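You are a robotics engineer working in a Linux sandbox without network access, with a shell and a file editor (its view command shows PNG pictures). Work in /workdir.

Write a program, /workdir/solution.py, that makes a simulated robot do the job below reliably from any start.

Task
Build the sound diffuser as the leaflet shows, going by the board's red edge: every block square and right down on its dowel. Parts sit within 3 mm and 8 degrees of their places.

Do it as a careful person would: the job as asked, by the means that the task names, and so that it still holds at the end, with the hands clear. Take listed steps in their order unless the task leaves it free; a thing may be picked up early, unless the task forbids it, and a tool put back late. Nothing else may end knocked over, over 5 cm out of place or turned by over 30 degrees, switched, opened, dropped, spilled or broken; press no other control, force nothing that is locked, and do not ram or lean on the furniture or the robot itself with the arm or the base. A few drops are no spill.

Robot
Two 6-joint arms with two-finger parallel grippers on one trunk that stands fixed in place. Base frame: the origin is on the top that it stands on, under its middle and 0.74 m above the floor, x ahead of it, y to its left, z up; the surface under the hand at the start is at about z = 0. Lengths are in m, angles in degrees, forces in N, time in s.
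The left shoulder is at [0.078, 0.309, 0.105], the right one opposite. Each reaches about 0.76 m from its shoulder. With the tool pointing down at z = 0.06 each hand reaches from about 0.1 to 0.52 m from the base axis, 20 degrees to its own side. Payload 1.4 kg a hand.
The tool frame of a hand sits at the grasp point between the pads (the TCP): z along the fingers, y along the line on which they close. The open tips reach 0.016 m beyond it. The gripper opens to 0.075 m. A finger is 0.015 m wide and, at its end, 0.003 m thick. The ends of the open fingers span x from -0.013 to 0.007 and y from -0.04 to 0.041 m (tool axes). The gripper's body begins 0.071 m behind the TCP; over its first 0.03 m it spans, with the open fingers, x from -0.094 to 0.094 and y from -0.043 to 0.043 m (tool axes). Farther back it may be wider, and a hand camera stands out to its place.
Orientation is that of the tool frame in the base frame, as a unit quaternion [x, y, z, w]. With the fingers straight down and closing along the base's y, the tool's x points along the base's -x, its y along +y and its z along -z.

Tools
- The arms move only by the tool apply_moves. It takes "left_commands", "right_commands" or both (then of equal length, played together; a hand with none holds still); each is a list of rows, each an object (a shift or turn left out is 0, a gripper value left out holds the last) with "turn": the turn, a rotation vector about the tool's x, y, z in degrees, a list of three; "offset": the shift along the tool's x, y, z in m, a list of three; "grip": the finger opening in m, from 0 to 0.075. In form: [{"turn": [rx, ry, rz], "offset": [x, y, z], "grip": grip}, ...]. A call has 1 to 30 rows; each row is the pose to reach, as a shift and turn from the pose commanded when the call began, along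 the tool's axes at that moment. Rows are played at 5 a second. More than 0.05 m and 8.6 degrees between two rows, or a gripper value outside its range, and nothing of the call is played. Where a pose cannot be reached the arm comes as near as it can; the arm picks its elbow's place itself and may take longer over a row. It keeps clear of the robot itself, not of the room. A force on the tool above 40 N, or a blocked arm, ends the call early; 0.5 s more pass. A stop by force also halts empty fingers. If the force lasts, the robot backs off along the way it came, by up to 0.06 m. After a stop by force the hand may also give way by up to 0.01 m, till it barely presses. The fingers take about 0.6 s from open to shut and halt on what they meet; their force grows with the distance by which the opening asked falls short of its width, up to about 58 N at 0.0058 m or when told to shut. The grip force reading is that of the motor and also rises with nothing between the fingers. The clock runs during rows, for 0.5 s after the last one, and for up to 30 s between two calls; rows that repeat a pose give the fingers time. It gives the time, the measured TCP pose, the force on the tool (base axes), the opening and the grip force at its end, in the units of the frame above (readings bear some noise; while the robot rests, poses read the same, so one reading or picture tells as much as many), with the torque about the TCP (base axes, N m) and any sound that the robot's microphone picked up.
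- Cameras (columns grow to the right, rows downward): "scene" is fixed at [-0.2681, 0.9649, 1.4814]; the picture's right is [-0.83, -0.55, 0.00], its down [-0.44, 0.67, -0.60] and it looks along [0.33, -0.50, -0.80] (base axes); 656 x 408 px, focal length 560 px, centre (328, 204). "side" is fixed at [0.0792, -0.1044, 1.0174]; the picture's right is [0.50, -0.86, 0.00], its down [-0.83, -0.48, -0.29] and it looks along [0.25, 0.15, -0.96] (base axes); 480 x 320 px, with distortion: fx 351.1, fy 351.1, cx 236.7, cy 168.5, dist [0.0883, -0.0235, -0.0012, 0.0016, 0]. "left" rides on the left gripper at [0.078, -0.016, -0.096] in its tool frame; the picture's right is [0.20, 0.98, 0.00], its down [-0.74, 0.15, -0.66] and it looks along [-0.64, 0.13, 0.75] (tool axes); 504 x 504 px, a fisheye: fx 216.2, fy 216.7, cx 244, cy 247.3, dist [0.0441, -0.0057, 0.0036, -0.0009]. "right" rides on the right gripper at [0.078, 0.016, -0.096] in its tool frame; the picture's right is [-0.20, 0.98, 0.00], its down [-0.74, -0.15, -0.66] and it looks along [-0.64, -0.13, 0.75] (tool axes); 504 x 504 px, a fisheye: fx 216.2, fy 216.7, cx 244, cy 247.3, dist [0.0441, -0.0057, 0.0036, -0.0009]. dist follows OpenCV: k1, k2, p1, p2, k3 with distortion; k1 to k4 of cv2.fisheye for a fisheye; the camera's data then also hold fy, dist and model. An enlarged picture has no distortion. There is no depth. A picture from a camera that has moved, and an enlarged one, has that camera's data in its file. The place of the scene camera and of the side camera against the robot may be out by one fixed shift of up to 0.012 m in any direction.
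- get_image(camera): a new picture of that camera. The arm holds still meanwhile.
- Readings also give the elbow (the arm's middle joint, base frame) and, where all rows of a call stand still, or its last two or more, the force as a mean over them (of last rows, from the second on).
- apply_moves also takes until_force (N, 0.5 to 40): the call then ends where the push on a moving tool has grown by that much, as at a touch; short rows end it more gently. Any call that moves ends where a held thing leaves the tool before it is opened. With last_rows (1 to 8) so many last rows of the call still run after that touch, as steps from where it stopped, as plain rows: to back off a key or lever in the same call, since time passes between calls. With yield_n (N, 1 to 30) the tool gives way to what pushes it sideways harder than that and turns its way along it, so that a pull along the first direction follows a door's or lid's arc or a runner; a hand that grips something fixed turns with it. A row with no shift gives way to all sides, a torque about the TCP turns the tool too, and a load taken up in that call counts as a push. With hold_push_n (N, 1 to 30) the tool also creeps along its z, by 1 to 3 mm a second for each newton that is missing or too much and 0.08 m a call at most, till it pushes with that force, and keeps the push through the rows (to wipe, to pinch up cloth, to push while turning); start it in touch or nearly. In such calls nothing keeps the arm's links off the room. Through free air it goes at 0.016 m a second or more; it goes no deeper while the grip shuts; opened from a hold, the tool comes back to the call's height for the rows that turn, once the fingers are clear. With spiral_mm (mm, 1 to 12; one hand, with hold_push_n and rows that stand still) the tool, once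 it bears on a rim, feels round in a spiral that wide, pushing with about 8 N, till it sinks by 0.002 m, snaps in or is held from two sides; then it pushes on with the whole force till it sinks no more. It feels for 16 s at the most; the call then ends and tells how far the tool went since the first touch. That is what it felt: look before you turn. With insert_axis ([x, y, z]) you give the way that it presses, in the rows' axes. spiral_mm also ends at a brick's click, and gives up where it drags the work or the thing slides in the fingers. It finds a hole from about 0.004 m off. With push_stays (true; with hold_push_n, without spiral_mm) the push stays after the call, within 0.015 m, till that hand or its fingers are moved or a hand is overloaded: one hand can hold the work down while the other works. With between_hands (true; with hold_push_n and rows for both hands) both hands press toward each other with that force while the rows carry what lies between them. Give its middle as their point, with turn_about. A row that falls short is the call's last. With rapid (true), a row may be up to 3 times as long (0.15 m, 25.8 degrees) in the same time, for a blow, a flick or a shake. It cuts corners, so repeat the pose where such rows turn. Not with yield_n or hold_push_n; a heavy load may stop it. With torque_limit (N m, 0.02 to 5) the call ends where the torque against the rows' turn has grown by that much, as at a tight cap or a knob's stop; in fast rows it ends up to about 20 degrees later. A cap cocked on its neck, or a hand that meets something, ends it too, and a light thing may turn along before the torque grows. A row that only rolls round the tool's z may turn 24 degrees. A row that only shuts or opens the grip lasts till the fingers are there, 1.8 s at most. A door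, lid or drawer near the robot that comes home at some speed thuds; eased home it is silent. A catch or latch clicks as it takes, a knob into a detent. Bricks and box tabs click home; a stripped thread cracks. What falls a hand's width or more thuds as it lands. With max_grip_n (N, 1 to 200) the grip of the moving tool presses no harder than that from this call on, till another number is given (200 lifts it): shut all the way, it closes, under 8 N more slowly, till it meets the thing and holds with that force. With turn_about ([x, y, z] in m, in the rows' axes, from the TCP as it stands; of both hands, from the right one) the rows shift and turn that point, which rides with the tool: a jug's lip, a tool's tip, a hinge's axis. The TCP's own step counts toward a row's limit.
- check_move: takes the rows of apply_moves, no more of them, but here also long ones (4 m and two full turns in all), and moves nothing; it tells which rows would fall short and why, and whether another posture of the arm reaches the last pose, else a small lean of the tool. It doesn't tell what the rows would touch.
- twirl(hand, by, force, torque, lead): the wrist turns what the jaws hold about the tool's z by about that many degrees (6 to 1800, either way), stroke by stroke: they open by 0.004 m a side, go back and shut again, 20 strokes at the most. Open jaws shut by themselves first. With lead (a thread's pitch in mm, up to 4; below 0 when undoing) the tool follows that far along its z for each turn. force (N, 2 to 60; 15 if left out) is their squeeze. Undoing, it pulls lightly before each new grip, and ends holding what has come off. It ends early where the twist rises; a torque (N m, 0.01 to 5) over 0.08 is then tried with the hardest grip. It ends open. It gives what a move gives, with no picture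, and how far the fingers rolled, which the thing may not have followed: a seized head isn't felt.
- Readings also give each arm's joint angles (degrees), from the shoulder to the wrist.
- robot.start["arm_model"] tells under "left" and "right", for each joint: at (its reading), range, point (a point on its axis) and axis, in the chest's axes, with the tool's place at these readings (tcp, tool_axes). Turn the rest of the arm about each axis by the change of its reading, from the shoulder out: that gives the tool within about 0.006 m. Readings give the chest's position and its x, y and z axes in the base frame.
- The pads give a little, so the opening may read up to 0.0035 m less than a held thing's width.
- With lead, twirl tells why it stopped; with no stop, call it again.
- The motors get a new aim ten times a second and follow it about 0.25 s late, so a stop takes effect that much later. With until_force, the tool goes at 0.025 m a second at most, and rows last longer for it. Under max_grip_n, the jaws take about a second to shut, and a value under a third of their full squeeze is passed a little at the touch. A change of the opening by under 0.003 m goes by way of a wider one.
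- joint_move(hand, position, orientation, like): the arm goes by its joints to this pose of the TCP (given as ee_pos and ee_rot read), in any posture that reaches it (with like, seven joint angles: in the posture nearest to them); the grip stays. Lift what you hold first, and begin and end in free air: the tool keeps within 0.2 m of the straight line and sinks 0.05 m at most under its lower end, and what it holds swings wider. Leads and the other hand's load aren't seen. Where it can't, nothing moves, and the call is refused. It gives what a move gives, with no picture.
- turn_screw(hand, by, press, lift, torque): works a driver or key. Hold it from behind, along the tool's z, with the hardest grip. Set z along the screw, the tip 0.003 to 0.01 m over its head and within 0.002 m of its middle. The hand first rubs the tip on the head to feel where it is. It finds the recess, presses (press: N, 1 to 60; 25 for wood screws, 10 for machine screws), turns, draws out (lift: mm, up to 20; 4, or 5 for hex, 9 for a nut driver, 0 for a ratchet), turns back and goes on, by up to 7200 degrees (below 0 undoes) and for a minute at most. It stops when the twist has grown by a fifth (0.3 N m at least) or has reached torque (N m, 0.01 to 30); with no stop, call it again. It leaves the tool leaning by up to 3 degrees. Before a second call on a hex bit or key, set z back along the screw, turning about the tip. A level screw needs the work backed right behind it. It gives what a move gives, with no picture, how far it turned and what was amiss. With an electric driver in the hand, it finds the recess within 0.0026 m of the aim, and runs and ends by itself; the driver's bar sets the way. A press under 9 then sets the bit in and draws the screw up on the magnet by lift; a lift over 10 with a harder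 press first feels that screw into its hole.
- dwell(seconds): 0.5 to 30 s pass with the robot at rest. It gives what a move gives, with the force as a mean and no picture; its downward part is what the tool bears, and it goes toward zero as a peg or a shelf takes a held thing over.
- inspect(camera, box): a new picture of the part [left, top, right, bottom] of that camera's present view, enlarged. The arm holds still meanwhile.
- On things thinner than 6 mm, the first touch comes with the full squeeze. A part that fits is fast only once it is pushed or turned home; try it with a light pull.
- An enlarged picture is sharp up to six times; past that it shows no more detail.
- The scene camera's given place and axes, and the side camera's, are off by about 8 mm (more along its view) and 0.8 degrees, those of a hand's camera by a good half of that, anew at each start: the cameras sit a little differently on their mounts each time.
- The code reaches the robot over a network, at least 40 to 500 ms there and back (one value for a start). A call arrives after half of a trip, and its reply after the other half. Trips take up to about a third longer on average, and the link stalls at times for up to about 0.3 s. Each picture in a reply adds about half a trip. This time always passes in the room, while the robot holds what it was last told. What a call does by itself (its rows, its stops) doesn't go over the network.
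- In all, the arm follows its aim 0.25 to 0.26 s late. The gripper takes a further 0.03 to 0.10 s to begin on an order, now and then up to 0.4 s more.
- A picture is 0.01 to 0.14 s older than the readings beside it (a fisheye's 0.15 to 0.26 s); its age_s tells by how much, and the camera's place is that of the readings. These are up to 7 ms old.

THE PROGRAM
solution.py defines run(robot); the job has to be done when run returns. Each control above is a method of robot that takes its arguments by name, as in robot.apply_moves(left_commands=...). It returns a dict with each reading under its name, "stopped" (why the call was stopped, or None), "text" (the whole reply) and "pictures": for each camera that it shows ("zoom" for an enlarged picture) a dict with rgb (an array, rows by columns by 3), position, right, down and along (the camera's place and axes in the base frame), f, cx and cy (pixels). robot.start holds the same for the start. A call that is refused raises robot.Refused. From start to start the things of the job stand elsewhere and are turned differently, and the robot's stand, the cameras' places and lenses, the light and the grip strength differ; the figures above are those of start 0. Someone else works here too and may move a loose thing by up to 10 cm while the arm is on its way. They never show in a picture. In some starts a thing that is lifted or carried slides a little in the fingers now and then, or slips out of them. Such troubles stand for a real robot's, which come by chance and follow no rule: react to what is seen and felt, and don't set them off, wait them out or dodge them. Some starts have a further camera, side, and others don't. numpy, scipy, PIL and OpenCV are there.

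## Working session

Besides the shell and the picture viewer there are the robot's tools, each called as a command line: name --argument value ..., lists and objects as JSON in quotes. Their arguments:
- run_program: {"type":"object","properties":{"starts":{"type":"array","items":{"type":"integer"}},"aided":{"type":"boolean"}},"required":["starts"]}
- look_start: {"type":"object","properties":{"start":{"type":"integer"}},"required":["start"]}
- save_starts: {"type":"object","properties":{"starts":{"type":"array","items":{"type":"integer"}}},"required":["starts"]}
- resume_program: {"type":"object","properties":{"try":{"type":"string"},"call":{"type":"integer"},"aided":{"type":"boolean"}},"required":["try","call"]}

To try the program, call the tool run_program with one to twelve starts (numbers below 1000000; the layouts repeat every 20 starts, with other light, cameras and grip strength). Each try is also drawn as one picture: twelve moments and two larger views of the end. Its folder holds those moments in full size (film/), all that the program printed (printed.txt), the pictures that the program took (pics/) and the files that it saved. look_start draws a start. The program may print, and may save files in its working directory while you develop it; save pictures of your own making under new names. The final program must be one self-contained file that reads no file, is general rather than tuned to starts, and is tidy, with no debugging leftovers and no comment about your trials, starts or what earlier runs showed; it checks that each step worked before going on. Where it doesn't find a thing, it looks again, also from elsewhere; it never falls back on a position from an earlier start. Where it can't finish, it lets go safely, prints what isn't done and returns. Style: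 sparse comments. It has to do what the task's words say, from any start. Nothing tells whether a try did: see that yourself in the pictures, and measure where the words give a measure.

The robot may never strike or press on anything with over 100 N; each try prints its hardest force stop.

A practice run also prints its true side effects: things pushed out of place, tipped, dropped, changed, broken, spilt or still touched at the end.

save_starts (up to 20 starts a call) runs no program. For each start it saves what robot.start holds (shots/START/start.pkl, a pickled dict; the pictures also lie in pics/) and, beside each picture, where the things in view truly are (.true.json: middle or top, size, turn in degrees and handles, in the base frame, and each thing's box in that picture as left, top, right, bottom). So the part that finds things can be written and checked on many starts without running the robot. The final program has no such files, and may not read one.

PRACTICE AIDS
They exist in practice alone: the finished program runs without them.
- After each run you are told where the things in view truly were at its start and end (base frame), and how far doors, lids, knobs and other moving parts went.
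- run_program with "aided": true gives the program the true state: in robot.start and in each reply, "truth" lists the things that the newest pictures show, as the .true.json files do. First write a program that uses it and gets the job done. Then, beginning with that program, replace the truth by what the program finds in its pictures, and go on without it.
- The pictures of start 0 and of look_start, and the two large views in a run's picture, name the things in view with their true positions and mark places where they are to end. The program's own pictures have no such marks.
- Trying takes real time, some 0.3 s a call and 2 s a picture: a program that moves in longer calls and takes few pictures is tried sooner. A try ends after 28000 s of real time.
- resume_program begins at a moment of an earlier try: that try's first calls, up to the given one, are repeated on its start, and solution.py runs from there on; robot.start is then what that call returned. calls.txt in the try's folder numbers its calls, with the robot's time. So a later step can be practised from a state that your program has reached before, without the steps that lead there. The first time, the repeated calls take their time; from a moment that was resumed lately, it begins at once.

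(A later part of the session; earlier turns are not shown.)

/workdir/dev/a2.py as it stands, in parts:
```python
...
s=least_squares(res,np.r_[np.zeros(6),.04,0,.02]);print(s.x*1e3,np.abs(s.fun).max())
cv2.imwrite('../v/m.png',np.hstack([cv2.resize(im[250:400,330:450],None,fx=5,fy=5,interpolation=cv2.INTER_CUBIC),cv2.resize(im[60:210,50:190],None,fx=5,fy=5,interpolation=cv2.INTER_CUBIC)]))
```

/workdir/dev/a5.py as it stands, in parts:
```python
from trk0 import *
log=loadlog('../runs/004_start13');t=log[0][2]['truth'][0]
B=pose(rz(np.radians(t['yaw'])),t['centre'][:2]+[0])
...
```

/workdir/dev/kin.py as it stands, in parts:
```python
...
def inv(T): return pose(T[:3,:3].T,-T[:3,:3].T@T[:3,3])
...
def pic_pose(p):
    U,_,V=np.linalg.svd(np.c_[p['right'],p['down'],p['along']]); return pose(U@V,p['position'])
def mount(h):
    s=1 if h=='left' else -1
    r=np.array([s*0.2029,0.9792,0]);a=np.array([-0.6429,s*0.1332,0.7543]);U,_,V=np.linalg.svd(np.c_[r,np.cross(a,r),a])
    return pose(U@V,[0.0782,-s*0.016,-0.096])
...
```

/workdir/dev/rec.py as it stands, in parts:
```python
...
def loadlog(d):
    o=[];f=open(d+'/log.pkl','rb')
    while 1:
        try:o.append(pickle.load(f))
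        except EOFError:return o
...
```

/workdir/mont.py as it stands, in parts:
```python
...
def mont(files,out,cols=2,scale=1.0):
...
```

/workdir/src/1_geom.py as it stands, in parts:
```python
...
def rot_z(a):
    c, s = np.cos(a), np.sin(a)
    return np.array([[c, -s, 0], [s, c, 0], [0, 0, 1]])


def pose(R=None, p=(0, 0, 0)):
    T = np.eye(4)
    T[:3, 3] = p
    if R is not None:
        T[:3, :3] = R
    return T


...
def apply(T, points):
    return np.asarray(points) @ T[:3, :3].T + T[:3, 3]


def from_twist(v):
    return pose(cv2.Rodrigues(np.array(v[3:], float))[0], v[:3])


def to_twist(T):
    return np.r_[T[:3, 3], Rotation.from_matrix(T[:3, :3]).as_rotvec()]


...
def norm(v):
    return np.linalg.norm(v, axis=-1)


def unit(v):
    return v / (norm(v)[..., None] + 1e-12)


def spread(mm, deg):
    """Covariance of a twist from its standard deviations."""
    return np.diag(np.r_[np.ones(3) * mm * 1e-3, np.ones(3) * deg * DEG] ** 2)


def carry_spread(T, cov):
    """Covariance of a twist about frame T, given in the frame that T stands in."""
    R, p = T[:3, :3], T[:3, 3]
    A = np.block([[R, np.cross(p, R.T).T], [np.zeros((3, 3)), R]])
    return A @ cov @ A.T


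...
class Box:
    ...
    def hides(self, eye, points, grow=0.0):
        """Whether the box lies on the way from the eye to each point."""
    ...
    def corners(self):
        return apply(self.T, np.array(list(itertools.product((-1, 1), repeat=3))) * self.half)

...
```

```bash
cd /workdir; cat > src/2_vision.py <<'E'
# ---------------------------------------------------------------- pictures

def ramp(x, zero, one):
    return np.clip((x - zero) / (one - zero), 0, 1)


def sample(image, uv):
    flat = np.nan_to_num(uv).reshape(-1, 2).astype(np.float32)
    count = len(flat)
    padded = np.zeros((count // 1024 + 1, 1024, 2), np.float32)
    padded.reshape(-1, 2)[:count] = flat
    out = cv2.remap(image, padded, None, cv2.INTER_LINEAR, borderMode=cv2.BORDER_CONSTANT)
    return out.reshape(-1, *image.shape[2:])[:count].reshape(*uv.shape[:-1], *image.shape[2:])


class View:
    """A picture with its lens, its pose T, and the mask of pixels that show the room."""

    def __init__(self, picture, balance=(1, 1, 1)):
        self.rgb = picture["rgb"].astype(np.float32)
        self.size = np.array(self.rgb.shape[1::-1])
        self.focal = np.array([picture["f"], picture.get("fy", picture["f"])])
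        self.centre = np.array([picture["cx"], picture["cy"]]) - 0.5
        self.lens = picture.get("model")
        self.dist = [float(k) for k in picture.get("dist", ())]
        u, _, vt = np.linalg.svd(np.c_[picture["right"], picture["down"], picture["along"]])
        self.T = self.read_T = pose(u @ vt, picture["position"])
        self.free = np.zeros(self.rgb.shape[:2], np.float32)
        self.free[2:-2, 2:-2] = 1
        if self.lens == "fisheye":
            rows, cols = np.indices(self.free.shape)
            self.free[np.hypot(cols - self.centre[0], rows - self.centre[1]) > 0.49 * self.size[0]] = 0
        self.set_balance(balance)
        self._ridges = None

    def set_balance(self, balance):
        """Makes a map, 0 to 1, for each paint: black, orange, green, bare wood and red."""
        self.smooth = cv2.GaussianBlur(self.rgb, (0, 0), 1.0) * np.float32(balance) + 4
        r, g, b = np.moveaxis(np.log(self.smooth), 2, 0)
        warm, yellow = r - g, g - b
        level = self.smooth.max(2) / np.percentile(self.smooth.max(2)[self.free > 0], 75)
        self.paint = [
            ramp(level, 0.85, 0.5) * ramp(np.abs(warm - 0.04), 0.3, 0.17) * ramp(np.abs(yellow - 0.05), 0.4, 0.25),
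            ramp(warm, 0.36, 0.48) * ramp(yellow - 0.3 * warm, 0.0, 0.15),
            ramp(-warm, 0.08, 0.2) * ramp(yellow - warm, 0.3, 0.5) * ramp(yellow, 0.03, 0.15),
            ramp(warm, 0.0, 0.08) * ramp(warm, 0.5, 0.38) * ramp(yellow - 0.6 * warm, 0.13, 0.23),
            ramp(warm, 0.45, 0.65) * ramp(yellow - 0.3 * warm, 0.15, 0.0)]

    @property
    def eye(self):
        return self.T[:3, 3]

    def to_pixels(self, X):
        x, y, z, k = X[..., 0], X[..., 1], X[..., 2], self.dist
        if self.lens == "fisheye":
            r = np.sqrt(x * x + y * y) + 1e-9
            t = np.minimum(np.arctan2(r, z), 1.55)
            s = t * t
            gain = t * (1 + s * (k[0] + s * (k[1] + s * (k[2] + s * k[3])))) / r
        else:
            gain = 1 / np.maximum(z, 1e-4)
            if k:
                s = np.minimum((x * x + y * y) * gain * gain, 2)
                gain = gain * (1 + s * (k[0] + s * k[1]))
        return np.stack([x * gain * float(self.focal[0]) + float(self.centre[0]),
                         y * gain * float(self.focal[1]) + float(self.centre[1])], -1)

    def project(self, points):
        return self.to_pixels(apply(inv(self.T), points))

    def shows(self, points, obstacles=(), grow=0.001):
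        seen = sample(self.free, self.project(points)) > 0.9
        for box in obstacles:
            seen &= ~box.hides(self.eye, points, grow)
        return seen

    def outline(self, points):
        """Picture outline of the convex body with these corners."""
        steps = np.linspace(0, 1, 7)[:, None, None, None]
        dense = (points[:, None] * steps + points[None] * (1 - steps)).reshape(-1, 3)
        return cv2.convexHull(np.clip(self.project(dense), -5000, 5000).round().astype(np.int32))

    def ridges(self):
        """Edge strength, 0 to 1, for eight directions of an edge."""
        if self._ridges is None:
            image = np.sqrt(self.smooth + 12)
            gx, gy = (cv2.Sobel(image, cv2.CV_32F, 1 - d, d, scale=1 / 8) for d in (0, 1))
            xx, xy, yy = (cv2.GaussianBlur(m.sum(2), (0, 0), 0.7) for m in (gx * gx, gx * gy, gy * gy))
            around = cv2.dilate(np.sqrt(xx + yy), np.ones((5, 5)))
            maps = []
            for a in np.arange(8) * np.pi / 8:
                c, s = float(np.cos(a)), float(np.sin(a))
                across = np.sqrt(np.abs(xx * s * s - 2 * xy * s * c + yy * c * c))
                along = np.sqrt(np.abs(xx * c * c + 2 * xy * s * c + yy * s * s))
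                maps.append(np.clip(1.25 * (across - along) / (around + 0.07), 0, 1))
            self._ridges = np.array(maps)
        return self._ridges

    def edges_near(self, uv, normal, paint, reach):
        """The three likeliest edges across each point, with the given paint behind them: offsets and weights."""
        steps = np.arange(-reach - 3, reach + 3.1, 0.5)
        line = uv[:, None] + normal[:, None] * steps[:, None]
        tangent = (normal[:, ::-1] * [1, -1])[:, None]
        profile = sum(sample(self.rgb, line + t * tangent) for t in (-1.8, -0.6, 0.6, 1.8)) / 4
        jump = norm(profile[:, 4:] + profile[:, 3:-1] - profile[:, 1:-3] - profile[:, :-4])[:, 3:-3] / 2
        before, here, after = jump[:, :-2], jump[:, 1:-1], jump[:, 2:]
        offset = steps[6:-6] + 0.5 * np.clip((before - after) / (2 * (before - 2 * here + after) - 1e-6), -1, 1)
        behind = np.ones(here.shape)
        for p in set(paint) - {-1}:
            behind[paint == p] = sample(self.paint[p], line[paint == p, 1:-11])
        strength = (here / (3 + 0.06 * profile.mean(2)[:, 6:-6])) ** 2
        weight = strength / (1 + strength) * np.sqrt(here / (here.max(1, keepdims=True) + 1e-6))
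        weight *= (here >= before) * (here > after) * (0.1 + 0.9 * behind) * sample(self.free, line[:, 6:-6])
        best = np.argsort(-weight, 1)[:, :3]
        return np.take_along_axis(offset, best, 1), np.take_along_axis(weight, best, 1)


# ---------------------------------------------------------------- fitting models to edges

def edge_marks(view, T, a, b, inward, paint):
    """Marks along an edge, one to a row: place, direction, way into the face (all in the room), paint."""
    a, b = apply(T, [a, b])
    count = int(np.clip(norm(b - a) / norm((a + b) / 2 - view.eye) * view.focal[0] / 4
                        * norm(np.cross(unit(b - a), unit(a - view.eye))), 2, 40))
    t = 0.05 + 0.9 * (np.arange(count)[:, None] + 0.5) / count
    return np.c_[a + t * (b - a), np.tile(np.r_[unit(b - a), T[:3, :3] @ inward, paint], (count, 1))]


def box_marks(view, T, half, paint, feet=True):
    eye = apply(inv(T), view.eye)
    axes, marks = np.eye(3), [np.zeros((0, 10))]
    for (i, j, k), si, sj in itertools.product(((0, 1, 2), (0, 2, 1), (1, 2, 0)), (-1, 1), (-1, 1)):
        if j == 2 and sj < 0 and not feet:
            continue
        middle = si * half[i] * axes[i] + sj * half[j] * axes[j]
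        u, v = si * eye[i] - half[i], sj * eye[j] - half[j]
        pixels = view.focal[0] * np.hypot(u, v) / norm(eye - middle)
        width_i = pixels * (np.arctan2(u, v) - np.arctan2(u, v + 2 * half[j])) if u > 0 else 0
        width_j = pixels * (np.arctan2(v, u) - np.arctan2(v, u + 2 * half[i])) if v > 0 else 0
        if max(width_i, width_j) < 3 or 0.4 < min(width_i, width_j) < 3:
            continue
        inward = -sj * axes[j] if width_i > width_j else -si * axes[i]
        marks.append(edge_marks(view, T, middle - half[k] * axes[k], middle + half[k] * axes[k], inward, paint))
    return np.vstack(marks)


def board_marks(view, T, bare_cells):
    x, y, z = BOARD_HALF[0], BOARD_HALF[1], BOARD_TOP
    marks = [edge_marks(view, T, (-x, y, z), (x, y, z), (0, -1, 0), WOOD),
             edge_marks(view, T, (-x, -y, z), (x, -y, z), (0, 1, 0), RED),
             edge_marks(view, T, (-x, STRIP - y, z), (x, STRIP - y, z), (0, -1, 0), RED)]
    for s in (-1, 1):
        marks.append(edge_marks(view, T, (s * x, STRIP - y, z), (s * x, y, z), (-s, 0, 0), WOOD))
        marks.append(edge_marks(view, T, (s * x, -y, z), (s * x, STRIP - y, z), (-s, 0, 0), RED))
    up = T[:3, 2]
    for cell in bare_cells:
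        foot = apply(T, CELLS[cell])
        sight = foot - view.eye
        if abs(unit(sight) @ up) < 0.9 and DOWEL_RADIUS * view.focal[0] > 2.5 * norm(sight):
            side = unit(np.cross(sight, up))
            marks += [np.r_[foot + s * DOWEL_RADIUS * side + 0.005 * up, up, -s * side, -1][None] for s in (-1, 1)]
    return np.vstack(marks)


def unhidden(view, marks, obstacles):
    return marks[view.shows(marks[:, :3], obstacles)]


class Fit:
    """Moves a model, whose pose T has the covariance cov, till its marks lie on edges in the views."""

    def __init__(self, views, marks_of, T, cov, reaches=(8, 4, 2)):
        prior = np.linalg.inv(cov)
        self.T, self.cov, self.twist, self.support, self.count = T, cov, np.zeros(6), 0.0, 0
        for reach in reaches:
            parts = [self._measure(view, marks_of(view, self.T), reach) for view in views]
            parts = [part for part in parts if part]
            if not parts:
                self.support, self.count = 0.0, 0
                return
            J, offset, weight = (np.concatenate(column) for column in zip(*parts))
            step = np.zeros(6)
            for sigma in np.geomspace(reach * 0.6, max(0.45, reach * 0.15), 8):
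                share = weight * np.exp(-0.5 * ((offset - (J @ step)[:, None]) / sigma) ** 2)
                share /= share.sum(1, keepdims=True) + 0.15
                information = J.T @ (J * share.sum(1)[:, None]) + prior
                step = np.linalg.solve(information, J.T @ (share * offset).sum(1) - prior @ self.twist)
            self.T = self.T @ from_twist(step)
            self.twist = to_twist(inv(T) @ self.T)
            self.cov = np.linalg.inv(information)
            self.count = len(J)
            self.support = ramp((weight * (np.abs(offset - (J @ step)[:, None]) < 1)).max(1), 0.1, 0.4).mean()

    def _measure(self, view, marks, reach):
        if not len(marks):
            return None
        points = marks[:, :3]
        uv = view.project(points)
        slope = np.stack([view.project(points + 1e-5 * axis) - uv for axis in np.eye(3)], -1) / 1e-5
        normal = unit(np.einsum("nij,nj->ni", slope, marks[:, 3:6]))[:, ::-1] * [1, -1]
        pull = np.einsum("ni,nij->nj", normal, slope)
        outward = np.where((pull * marks[:, 6:9]).sum(1) > 0, -1, 1)[:, None]
        pull = pull * outward @ self.T[:3, :3]
        J = np.c_[pull, np.cross(apply(inv(self.T), points), pull)]
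        return (J, *view.edges_near(uv, normal * outward, marks[:, 9].astype(int), reach))


# ---------------------------------------------------------------- searching

def grid(low, high, step, z):
    x, y = np.meshgrid(np.arange(low[0], high[0], step), np.arange(low[1], high[1], step))
    return np.stack([x, y, np.full_like(x, z)], -1)


def find_bare_board(view):
    """Best match of a wooden rectangle with a red long edge: (score, pose)."""
    step = 0.004
    plane = grid((-0.1, -0.7), (0.8, 0.8), step, BOARD_TOP)
    uv = view.project(plane)
    wood, red = sample(view.paint[WOOD] * view.free, uv), sample(view.paint[RED] * view.free, uv)
    red = cv2.dilate(red, np.ones((3, 3)))
    local = grid((-0.2, -0.2), (0.201, 0.201), step, 0)
    best = (0.0, None)
    for yaw in np.arange(0, 360, 4) * DEG:
        x, y, _ = np.moveaxis(local @ rot_z(yaw), 2, 0)
        out = np.maximum(np.abs(x) - BOARD_HALF[0], np.abs(y) - BOARD_HALF[1])
        strip = (out < 0) & (y < STRIP - BOARD_HALF[1])
        top, rim = (out < 0) & ~strip, (out > 0) & (out < 0.025)
        score = (np.maximum(cv2.filter2D(wood, -1, top / top.sum() - 0.7 * rim / rim.sum()), 0)
                 * cv2.filter2D(red, -1, strip / strip.sum()))
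        if score.max() > best[0]:
            best = (float(score.max()), pose(rot_z(yaw), plane.reshape(-1, 3)[score.argmax()] * [1, 1, 0]))
    return best


E
cat > dev/build.py <<'E'
import glob,sys
src=''.join(open(f).read() for f in sorted(glob.glob('/workdir/src/*.py')))
open('/workdir/dev/sol.py','w').write(src)
E
cd dev; python3 build.py; cat > b1.py <<'E'
from sol import *
from rec import loadlog
import glob,time,pickle
np.set_printoptions(precision=2,suppress=True,linewidth=200)
for d in sorted(glob.glob('../runs/00[78]_*')):
    log=loadlog(d);t=log[0][2]['truth'][0];B=pose(rot_z(t['yaw']*DEG),t['centre'][:2]+[0])
    for h in SHOULDERS:
        V=[View(r['pictures'][h]) for k,a,r in log if k=='get_image' and a['camera']==h]
        v=V[3 if h=='left' else 2];t0=time.time()
        s,T=find_bare_board(v);t1=time.time()
        f=Fit([v],lambda v,T:unhidden(v,board_marks(v,T,CELLS),[]),T,spread(10,4),(16,8,4,2))
        c=np.median(sample(v.smooth,v.project(apply(f.T,grid((-.13,-.06),(.13,.08),.007,BOARD_TOP).reshape(-1,3)))),0)
        e=to_twist(inv(v.T)@B@inv(f.T)@v.T)
        print(d[-7:],h,'%.2f sup %.2f n %d'%(s,f.support,f.count),e[:3]*1e3,e[3:]/DEG,'col',c.round(),np.log(c[:2]/c[1:]),'t %.2f %.2f'%(t1-t0,time.time()-t1))
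E
python3 b1.py
```

```text
_start0 left 0.70 sup 1.00 n 180 [-8.06 -8.83 -8.39] [-0.12  0.4  -3.04] col [159. 135. 100.] [0.16 0.3 ] t 0.59 0.01
_start0 right 0.68 sup 0.74 n 68 [-58.06 -24.92 -26.93] [-1.69  6.02  1.18] col [149. 131.  97.] [0.13 0.31] t 0.60 0.01
_start3 left 0.84 sup 0.99 n 143 [-4.21 -5.76 -2.01] [ 0.37  1.07 -1.2 ] col [147. 127.  89.] [0.15 0.36] t 0.58 0.01
_start3 right 0.55 sup 0.97 n 101 [ 25.63 -18.28   2.46] [-4.67 -2.16  5.3 ] col [156. 132.  95.] [0.17 0.33] t 0.58 0.01
_start8 left 0.61 sup 1.00 n 171 [  2.42  -5.82 -11.52] [ 1.53  0.49 -0.15] col [152. 131.  96.] [0.15 0.31] t 0.58 0.02
_start8 right 0.56 sup 0.75 n 59 [ -2.19  20.35 -63.97] [ 2.42 -4.72 -3.95] col [141. 117.  85.] [0.19 0.32] t 0.58 0.01
start11 left 0.60 sup 0.95 n 202 [-0.62 -3.24  3.34] [-0.1   0.85  1.24] col [130. 122.  96.] [0.06 0.25] t 0.58 0.02
start11 right 0.78 sup 0.92 n 70 [-2.82 -2.83 -2.74] [-0.04  1.88 -0.47] col [175. 155. 113.] [0.12 0.31] t 0.58 0.01
start16 left 0.97 sup 1.00 n 157 [ 1.04 -2.1  -7.09] [ 0.18 -1.12  0.86] col [161. 140.  97.] [0.14 0.37] t 0.59 0.01
start16 right 0.46 sup 0.87 n 102 [ 21.02 -10.3   -1.84] [-5.5   0.49 -0.42] col [132. 114.  82.] [0.14 0.33] t 0.59 0.01
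start18 left 0.23 sup 0.53 n 105 [-262.13  -90.78 -233.95] [ 3.59 26.06  4.38] col [105.  86.  60.] [0.2  0.36] t 0.59 0.01
start18 right 0.79 sup 1.00 n 78 [21.04 -7.13 -3.37] [-3.36 -1.26 -0.32] col [152. 130.  91.] [0.16 0.36] t 0.60 0.01
_start2 left 0.56 sup 0.99 n 193 [-12.88  -9.08  -0.66] [-2.3   1.01 -2.99] col [135. 117.  89.] [0.14 0.28] t 0.60 0.02
_start2 right 0.73 sup 0.87 n 83 [ 38.05  -6.5  -44.74] [-4.57 -4.9  -5.64] col [168. 148. 110.] [0.13 0.29] t 0.58 0.01
```

```bash
cd /workdir/dev; cat > b2.py <<'E'
from sol import *
from rec import loadlog
from kin import mount
import glob,time,pickle
np.set_printoptions(precision=1,suppress=True,linewidth=200)
Vs=[]
for d in sorted(glob.glob('../runs/00[378]_*')):
    log=loadlog(d)
    for h in SHOULDERS:
        P=[r['pictures'][h] for k,a,r in log if k=='get_image' and a['camera']==h][:14]
        p=dict(P[0]);p['rgb']=np.mean([q['rgb'] for q in P],0);v=View(p);v.T=mount(h);v.w=0.075;v.g=len(Vs);Vs.append(v)
G=len(Vs)
log=loadlog('../runs/004_start13')
for p,w in zip([r['pictures']['left'] for k,a,r in log if k=='get_image'][1:4],(.0562,.0382,.0191)):
    v=View(p);v.T=mount('left');v.w=w;v.g=0;Vs.append(v)
F0=np.array([[10,21.5,-58],[8,6.3,-17],[8,2,7],[-5.2,0,7.2],[-25,0,-18],[-47,1,-46]])*1e-3
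segs=[(0,1,-1),(1,2,-1),(3,4,1),(4,5,1)]
def marks(v,F):
    M=[]
    for s in(-1,1):
        P=(F+[0,v.w/2,0])*[1,s,1]
        tip=P[2]*[1,0,1]+[0,s*v.w/2,0]
        for a,b,i,n in [(P[a],P[b],[0,i*s,0],8) for a,b,i in segs]+[(tip,P[3],[0,s,0],3),(tip,P[2],[0,0,-1],1)]:
            t=(.1+.8*(np.arange(n)[:,None]+.5)/n);M.append(np.c_[a+t*(b-a),np.tile(np.r_[unit(b-a),i,-1],(n,1))])
    return np.vstack(M)
x=np.zeros(18+6*G)
for v in Vs[:G]:
    def mk(v,T):
        m=marks(v,F0);return np.c_[apply(T,m[:,:3]),m[:,3:6]@T[:3,:3].T,m[:,6:9]@T[:3,:3].T,m[:,9]]
    f=Fit([v],mk,np.eye(4),carry_spread(v.T,spread(4,.4)),(30,16,8,4,2));x[18+6*v.g:24+6*v.g]=f.twist
Ls=[np.linalg.cholesky(np.linalg.inv(carry_spread(v.T,spread(3,.3)))).T for v in Vs[:G]]
for reach in(6,4,3,2):
    ms=[]
    for v in Vs:
        T=from_twist(x[18+6*v.g:24+6*v.g]);m=marks(v,F0+x[:18].reshape(6,3));uv=v.project(apply(T,m[:,:3]));n=unit(v.project(apply(T,m[:,:3]+1e-5*m[:,3:6]))-uv)[:,::-1]*[1,-1]
        o,w=v.edges_near(uv,n,np.full(len(uv),-1),reach);ms.append((uv+n*o[:,:1],n,w[:,0]>.3))
    def res(x):
        R=[x[:18]*100]+[L@x[18+6*g:24+6*g]*.5 for g,L in enumerate(Ls)]
        for v,(m,n,ok) in zip(Vs,ms):
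            R.append(((v.project(apply(from_twist(x[18+6*v.g:24+6*v.g]),marks(v,F0+x[:18].reshape(6,3))[:,:3]))-m)*n).sum(1)[ok])
        return np.concatenate(R)
    s=least_squares(res,x,loss='soft_l1',f_scale=.5,x_scale=1e-3,max_nfev=12);x=s.x
print((F0+x[:18].reshape(6,3))*1e3,np.median(abs(s.fun)))
print((x[18:].reshape(-1,6)*[1e3,1e3,1e3,57,57,57]).T)
ims=[]
for v in (Vs[2],Vs[5]):
    im=cv2.resize(np.clip(v.rgb[190:420,70:420,::-1]*1.8,0,255).astype(np.uint8),None,fx=2,fy=2,interpolation=cv2.INTER_CUBIC)
    for u in v.project(apply(from_twist(x[18+6*v.g:24+6*v.g]),marks(v,F0+x[:18].reshape(6,3))[:,:3])): cv2.circle(im,tuple(((u-[70,190]+.5)*2).astype(int)),1,(0,255,0),-1)
    ims.append(im)
cv2.imwrite('../v/m.png',np.hstack(ims))
E
time python3 b2.py
```

```text
[[  3.7  26.9 -56.2]
 [  4.8   7.  -10.6]
 [  4.4   2.5  16. ]
 [ -5.4  -0.4  15.5]
 [-18.6  -0.2   1.7]
 [-56.    2.3 -39.6]] 0.08670120160562686
[[ 1.9 -3.2 -2.8  2.5 -0.9 -0.  -5.6 -1.4  5.4 -1.  -1.5 -2.7  1.2  2.8  2.2 -3.8]
 [ 0.7 -0.4  5.1 -2.7  1.8  2.9  1.4  3.2  0.  -1.2 -0.8 -1.7  1.4 -2.9  3.3  0. ]
 [-5.7  5.3  1.1 -5.2 -4.5  1.3  6.5  0.9 -1.6  3.7  4.9  3.4 -0.6  4.8 -5.3  6.2]
 [ 0.1 -0.1  0.1 -0.1  0.1  0.  -0.1  0.2  0.1  0.1 -0.   0.2  0.2 -0.1 -0.2 -0.3]
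 [ 0.   0.1  0.1  0.  -0.2 -0.1  0.1 -0.3  0.2  0.2 -0.2  0.4 -0.1  0.2 -0.1 -0.2]
 [ 0.2  0.   0.  -0.2 -0.2 -0.2  0.3 -0.2 -0.1 -0.   0.2 -0.3  0.3 -0.2 -0.1  0.1]]
real	0m31.350s
user	0m35.322s
sys	0m0.243s
```

View /workdir/v/m.png

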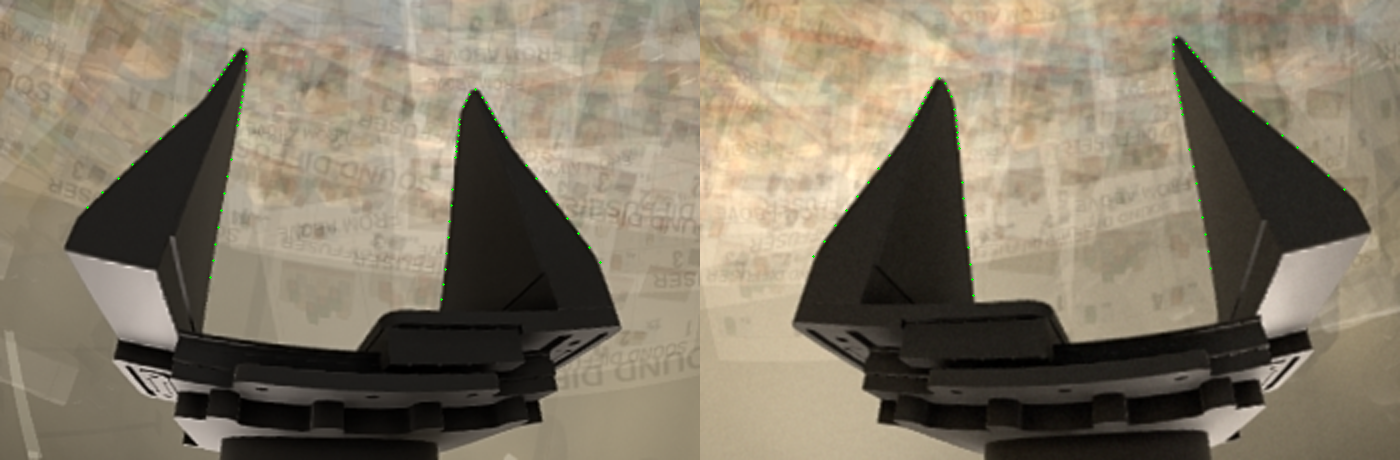

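```bash
cd /workdir; python3 - <<'E'
s=open('src/2_vision.py').read()
s=s.replace("ramp(yellow - 0.6 * warm, 0.13, 0.23)","ramp(yellow - 0.6 * warm, 0.11, 0.2)")
s+='''def pose_evidence(view, kind, R, centres, free):
    """For a block turned by R at each centre: sums of edge match, edge weight, paint match and paint weight."""
    half = np.array([SIDE, SIDE, HEIGHTS[kind]]) / 2
    axes, M = np.eye(3), inv(view.T)
    eye = (view.eye - centres) @ R
    middles = apply(M, centres).astype(np.float32)
    turn = (M[:3, :3] @ R).astype(np.float32)
    ridges, total = view.ridges(), np.zeros((4, len(centres)))

    def pixels(chosen, points):
        uv = view.to_pixels(middles[chosen, None] + np.float32(points) @ turn.T)
        cols, rows = np.moveaxis(np.clip(uv + 0.5, 0, view.size - 1).astype(np.int32), 2, 0)
        return uv, rows, cols

    along = np.array([-0.75, -0.25, 0.25, 0.75])[:, None]
    for (i, j, k), si, sj in itertools.product(((0, 1, 2), (0, 2, 1), (1, 2, 0)), (-1, 1), (-1, 1)):
        seen = (si * eye[:, i] > half[i]) | (sj * eye[:, j] > half[j])
        middle = si * half[i] * axes[i] + sj * half[j] * axes[j]
        uv, rows, cols = pixels(seen, middle + along * half[k] * axes[k])
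        run = uv[:, -1] - uv[:, 0]
        way = np.round(np.arctan2(run[:, 1], run[:, 0]) * 8 / np.pi).astype(int) % 8
        weight = free[rows, cols] * np.minimum(norm(run) / 20, 1)[:, None] * (0.5 if R[2] @ middle < -0.01 else 1)
        total[:2, seen] += (ridges[way[:, None], rows, cols] * weight).sum(1), weight.sum(1)
    for (i, j, k), s in itertools.product(((0, 1, 2), (1, 2, 0), (2, 0, 1)), (-1, 1)):
        facing = (s * eye[:, i] - half[i]) / norm(eye)
        seen = facing > 0.15
        _, rows, cols = pixels(seen, [half * (s * axes[i] + a * axes[j] + b * axes[k])
                                      for a, b in ((0, 0), (-0.7, -0.7), (-0.7, 0.7), (0.7, -0.7), (0.7, 0.7))])
        weight = free[rows, cols] * (facing[seen] / norm(eye[seen]))[:, None]
        total[2:, seen] += (view.paint[kind][rows, cols] * weight).sum(1), weight.sum(1)
    return total


def open_pixels(view, obstacles, point):
    """The view's mask without what stands before the point."""
    free = view.free.copy()
    for box in obstacles:
        if norm(box.T[:2, 3] - view.eye[:2]) < norm(point[:2] - view.eye[:2]):
            cv2.fillConvexPoly(free, view.outline(box.corners()), 0)
    return free


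def pose_scores(views, masks, kind, R, centres):
    edge, edge_weight, paint, paint_weight = sum(pose_evidence(v, kind, R, centres, m) for v, m in zip(views, masks))
    return edge / (edge_weight + 3) * np.sqrt(paint / (paint_weight + 1))


def best_pose(views, kind, turns, centres, obstacles=()):
    masks = [open_pixels(view, obstacles, centres.mean(0)) for view in views]
    scores = np.array([pose_scores(views, masks, kind, R, centres) for R in turns])
    turn, centre = np.unravel_index(scores.argmax(), scores.shape)
    return float(scores.max()), pose(turns[turn], centres[centre])


def fit_block(views, kind, T, cov, obstacles=(), reaches=(6, 3, 2)):
    half = np.array([SIDE, SIDE, HEIGHTS[kind]]) / 2
    return Fit(views, lambda view, P: unhidden(view, box_marks(view, P, half, kind), obstacles), T, cov, reaches)


def nearest_views(views, point, obstacles, count):
    probes = point + grid((-0.012, -0.012), (0.013, 0.013), 0.012, 0).reshape(-1, 3)
    worth = [view.shows(probes, obstacles).mean() * -unit(point - view.eye)[2] / norm(point - view.eye)
             for view in views]
    return [views[i] for i in np.argsort(worth)[::-1][:count] if worth[i] > 0.4]


def standing_candidates(views, kind, low, high):
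    """Places where the paint in the views fits an upright block of this kind, best first."""
    step, fill, weight = 0.005, 0, 1e-3
    for view in views:
        for share, z in ((1.0, HEIGHTS[kind]), (0.5, HEIGHTS[kind] / 2), (0.5, 0.008)):
            plane = grid(low, high, step, z)
            uv = view.project(plane)
            w = share * sample(view.free, uv) * ramp(norm(plane - view.eye), 0.65, 0.3) ** 2
            fill, weight = fill + w * sample(view.paint[kind], uv), weight + w
    fill = cv2.blur(fill / (weight + 0.05), (7, 7))
    places = []
    while fill.max() > 0.4 and len(places) < 40:
        row, col = np.unravel_index(fill.argmax(), fill.shape)
        places.append(plane[row, col, :2])
        cv2.circle(fill, (int(col), int(row)), 6, 0, -1)
    return places


# ---------------------------------------------------------------- the leaflet

def sheet_boxes(view):
    """Picture boxes round the large patches of white paper, largest first."""
    level = view.smooth.min(2) * (view.smooth[..., 0] > 0.95 * view.smooth[..., 2]) * view.free
    white = (level > 0.72 * np.percentile(level, 99)) & (level > 0.7 * view.smooth.max(2))
    white = cv2.morphologyEx(white.astype(np.uint8), cv2.MORPH_CLOSE, np.ones((5, 5)))
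    stats = cv2.connectedComponentsWithStats(white)[2][1:]
    return [(x, y, x + w, y + h) for x, y, w, h, area in stats[np.argsort(-stats[:, 4])[:2]] if area > 1500]


def tiles(view, threshold):
    """Even-coloured parallelograms in a picture: their middles and their two sides."""
    image = np.sqrt(view.smooth + 12)
    slope = np.sqrt(sum((cv2.Sobel(image, cv2.CV_32F, 1 - d, d, scale=1 / 8) ** 2).sum(2) for d in (0, 1)))
    even = cv2.morphologyEx((slope < threshold).astype(np.uint8), cv2.MORPH_OPEN, np.ones((3, 3)))
    found = []
    for contour in cv2.findContours(even, cv2.RETR_LIST, cv2.CHAIN_APPROX_NONE)[0]:
        area = -cv2.contourArea(contour, True)
        hull = cv2.convexHull(contour)
        quad = cv2.approxPolyDP(hull, 0.06 * cv2.arcLength(hull, True), True)[:, 0].astype(float)
        if 40 < area < 8000 and len(quad) == 4 and area > 0.8 * cv2.contourArea(hull):
            m = cv2.moments(hull)
            sides = np.array([quad[1] - quad[0] + quad[2] - quad[3], quad[3] - quad[0] + quad[2] - quad[1]]) / 2
            sides *= np.sqrt(area / max(abs(np.linalg.det(sides)), 1))
            found.append((np.array([m["m10"], m["m01"]]) / m["m00"], sides + 6 * unit(sides)))
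    return found


def map_points(H, points):
    return cv2.perspectiveTransform(np.float64(points).reshape(1, -1, 2), H)[0]


def grow_lattice(middles, seed, sides):
    """Homography from (column, row) of a six by three lattice of tiles to the picture."""
    H = np.vstack([np.c_[sides.T, seed], [0, 0, 1]])
    for radius in (1, 2, 3, 5, 6):
        if H is None or abs(np.linalg.det(H)) < 1e-6:
            return None
        place = map_points(np.linalg.inv(H), middles)
        index = place.round()
        on = (np.abs(place - index).max(1) < (0.3 if radius < 3 else 0.17)) & (np.abs(index).max(1) <= radius)
        if on.sum() < 4 or np.ptp(index[on], axis=0).min() < 1:
            return None
        if on.sum() < 12:
            H = np.vstack([np.linalg.lstsq(np.c_[index[on], np.ones(on.sum())], middles[on], rcond=None)[0].T,
                           [0, 0, 1]])
        else:
            H = cv2.findHomography(index[on], middles[on])[0]
    index = index[on] - index[on].min(0)
    if len(index) < 15 or sorted(index.max(0)) != [2, 5]:
        return None
    return cv2.findHomography(index[:, ::1 if index[:, 0].max() == 5 else -1].copy(), middles[on])[0]


def read_plan(view):
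    """The leaflet's view from above: kinds by cell, rows counted from the red edge, and its homography."""
    patch = grid((-0.25, -0.25), (0.26, 0.26), 0.125, 0).reshape(-1, 3)[:, :2]
    margin = grid((0, -1.6), (5, -0.6), 0.05, 0).reshape(-1, 3)[:, :2]
    flip_rows, flip_columns = np.array([[1, 0, 0], [0, -1, 2], [0, 0, 1]]), np.array([[-1, 0, 5], [0, 1, 0], [0, 0, 1]])
    for threshold in (0.2, 0.3, 0.13, 0.4):
        found = tiles(view, threshold)
        middles = np.array([middle for middle, _ in found])
        for seed, sides in found:
            H = grow_lattice(middles, seed, sides)
            if H is None:
                continue
            red = [sample(view.paint[RED], map_points(G, margin)).mean() for G in (H, H @ flip_rows)]
            if max(red) < 0.05 or min(red) > 0.3 * max(red):
                continue
            H = H @ flip_rows if red[1] > red[0] else H
            o, x, y = map_points(H, [(0, 0), (1, 0), (0, 1)])
            H = H @ flip_columns if np.linalg.det([x - o, y - o]) > 0 else H
            colours = {cell: np.median(sample(view.smooth, map_points(H, patch + cell)), 0) for cell in CELLS}
            brightest = max(colour[0] for colour in colours.values())
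            plan = {}
            for cell, (r, g, b) in colours.items():
                plan[cell] = (LONG if g > 1.2 * r else MEDIUM if r > 1.42 * g
                              else TALL if r > 0.6 * brightest else SHORT)
            if len(set(plan.values())) == 4:
                return plan, H
    return None, None


'''
open('src/2_vision.py','w').write(s)
E
cd dev; python3 build.py; cat > b3.py <<'E'
from sol import *
from rec import loadlog
import glob,time,pickle
np.set_printoptions(precision=3,suppress=True,linewidth=200)
ims=[]
for d in sorted(glob.glob('../runs/00[78]_*')):
    log=loadlog(d)
    i=[i for i,l in enumerate(log) if l[0]=='inspect'][0]
    w=View(log[i-1][2]['pictures']['left']);v=View(log[i][2]['pictures']['zoom']);t0=time.time()
    plan,H=read_plan(v)
    print(d,[tuple(map(int,b)) for b in sheet_boxes(w)],v.focal,'%.2f'%(time.time()-t0),plan and [''.join('KOGW'[plan[i,j]] for i in range(6)) for j in(2,1,0)])
    if plan:
        A=np.array([[1/14,0,-22],[0,-1/14,17],[0,0,1]]);ims.append(cv2.warpPerspective(v.rgb[...,::-1].astype(np.uint8),H@A,(450,320),flags=cv2.WARP_INVERSE_MAP|1))
        K=np.array([[v.focal[0],0,v.centre[0]],[0,v.focal[1],v.centre[1]],[0,0,1]]);c=np.array(list(CELLS),float)
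        ok,rv,tv=cv2.solvePnP(np.c_[c*.0135,0*c[:,0]],map_points(H,c),K,None);T=v.T@from_twist(np.r_[tv.ravel(),rv.ravel()]);print('   ',T[:3,3],T[:3,0],T[:3,1],apply(T,[0,-2.7*.0135,0]))
import sys;sys.path.insert(0,'..');from mont import mont;mont(ims[:6],'../v/m.png',3)
E
python3 b3.py
```

```text
../runs/007_start0 [(184, 119, 389, 276)] [364.9 364.9] 0.05 ['OWKGOW', 'WKGKWO', 'KGOWKG']
    [0.43  0.149 0.115] [-0.085 -0.995 -0.051] [ 0.477 -0.086  0.875] [0.412 0.153 0.083]
../runs/007_start3 [(161, 120, 358, 270)] [375.4 375.4] 0.05 ['OWKGOW', 'WKGKWO', 'KGOWKG']
    [0.424 0.093 0.115] [ 0.005 -1.    -0.019] [ 0.487 -0.014  0.873] [0.406 0.094 0.084]
../runs/007_start8 [(141, 98, 373, 272)] [337.1 337.1] 0.04 ['OWKGOW', 'WKGKWO', 'KGOWKG']
    [0.41  0.221 0.124] [-0.047 -0.999 -0.009] [ 0.472 -0.03   0.881] [0.393 0.222 0.092]
../runs/008_start11 [(152, 97, 384, 269)] [347.2 347.2] 0.05 ['OWKGOW', 'WKGKWO', 'KGOWKG']
    [0.385 0.137 0.116] [ 0.017 -1.     0.022] [0.5   0.028 0.866] [0.367 0.136 0.085]
../runs/008_start16 [(202, 119, 409, 273)] [358.2 358.2] 0.04 ['OWKGOW', 'WKGKWO', 'KGOWKG']
    [0.424 0.15  0.113] [ 0.037 -0.999  0.019] [0.496 0.035 0.867] [0.406 0.149 0.082]
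../runs/008_start18 [(194, 78, 452, 271)] [321.9 321.9] 0.04 ['OWKGOW', 'WKGKWO', 'KGOWKG']
    [0.352 0.194 0.111] [-0.071 -0.997  0.028] [ 0.508 -0.012  0.861] [0.333 0.194 0.08 ]
../runs/008_start2 [(222, 99, 457, 281)] [348.6 348.6] 0.04 ['OWKGOW', 'WKGKWO', 'KGOWKG']
    [0.392 0.197 0.108] [ 0.074 -0.996 -0.055] [ 0.511 -0.009  0.859] [0.373 0.198 0.076]
```

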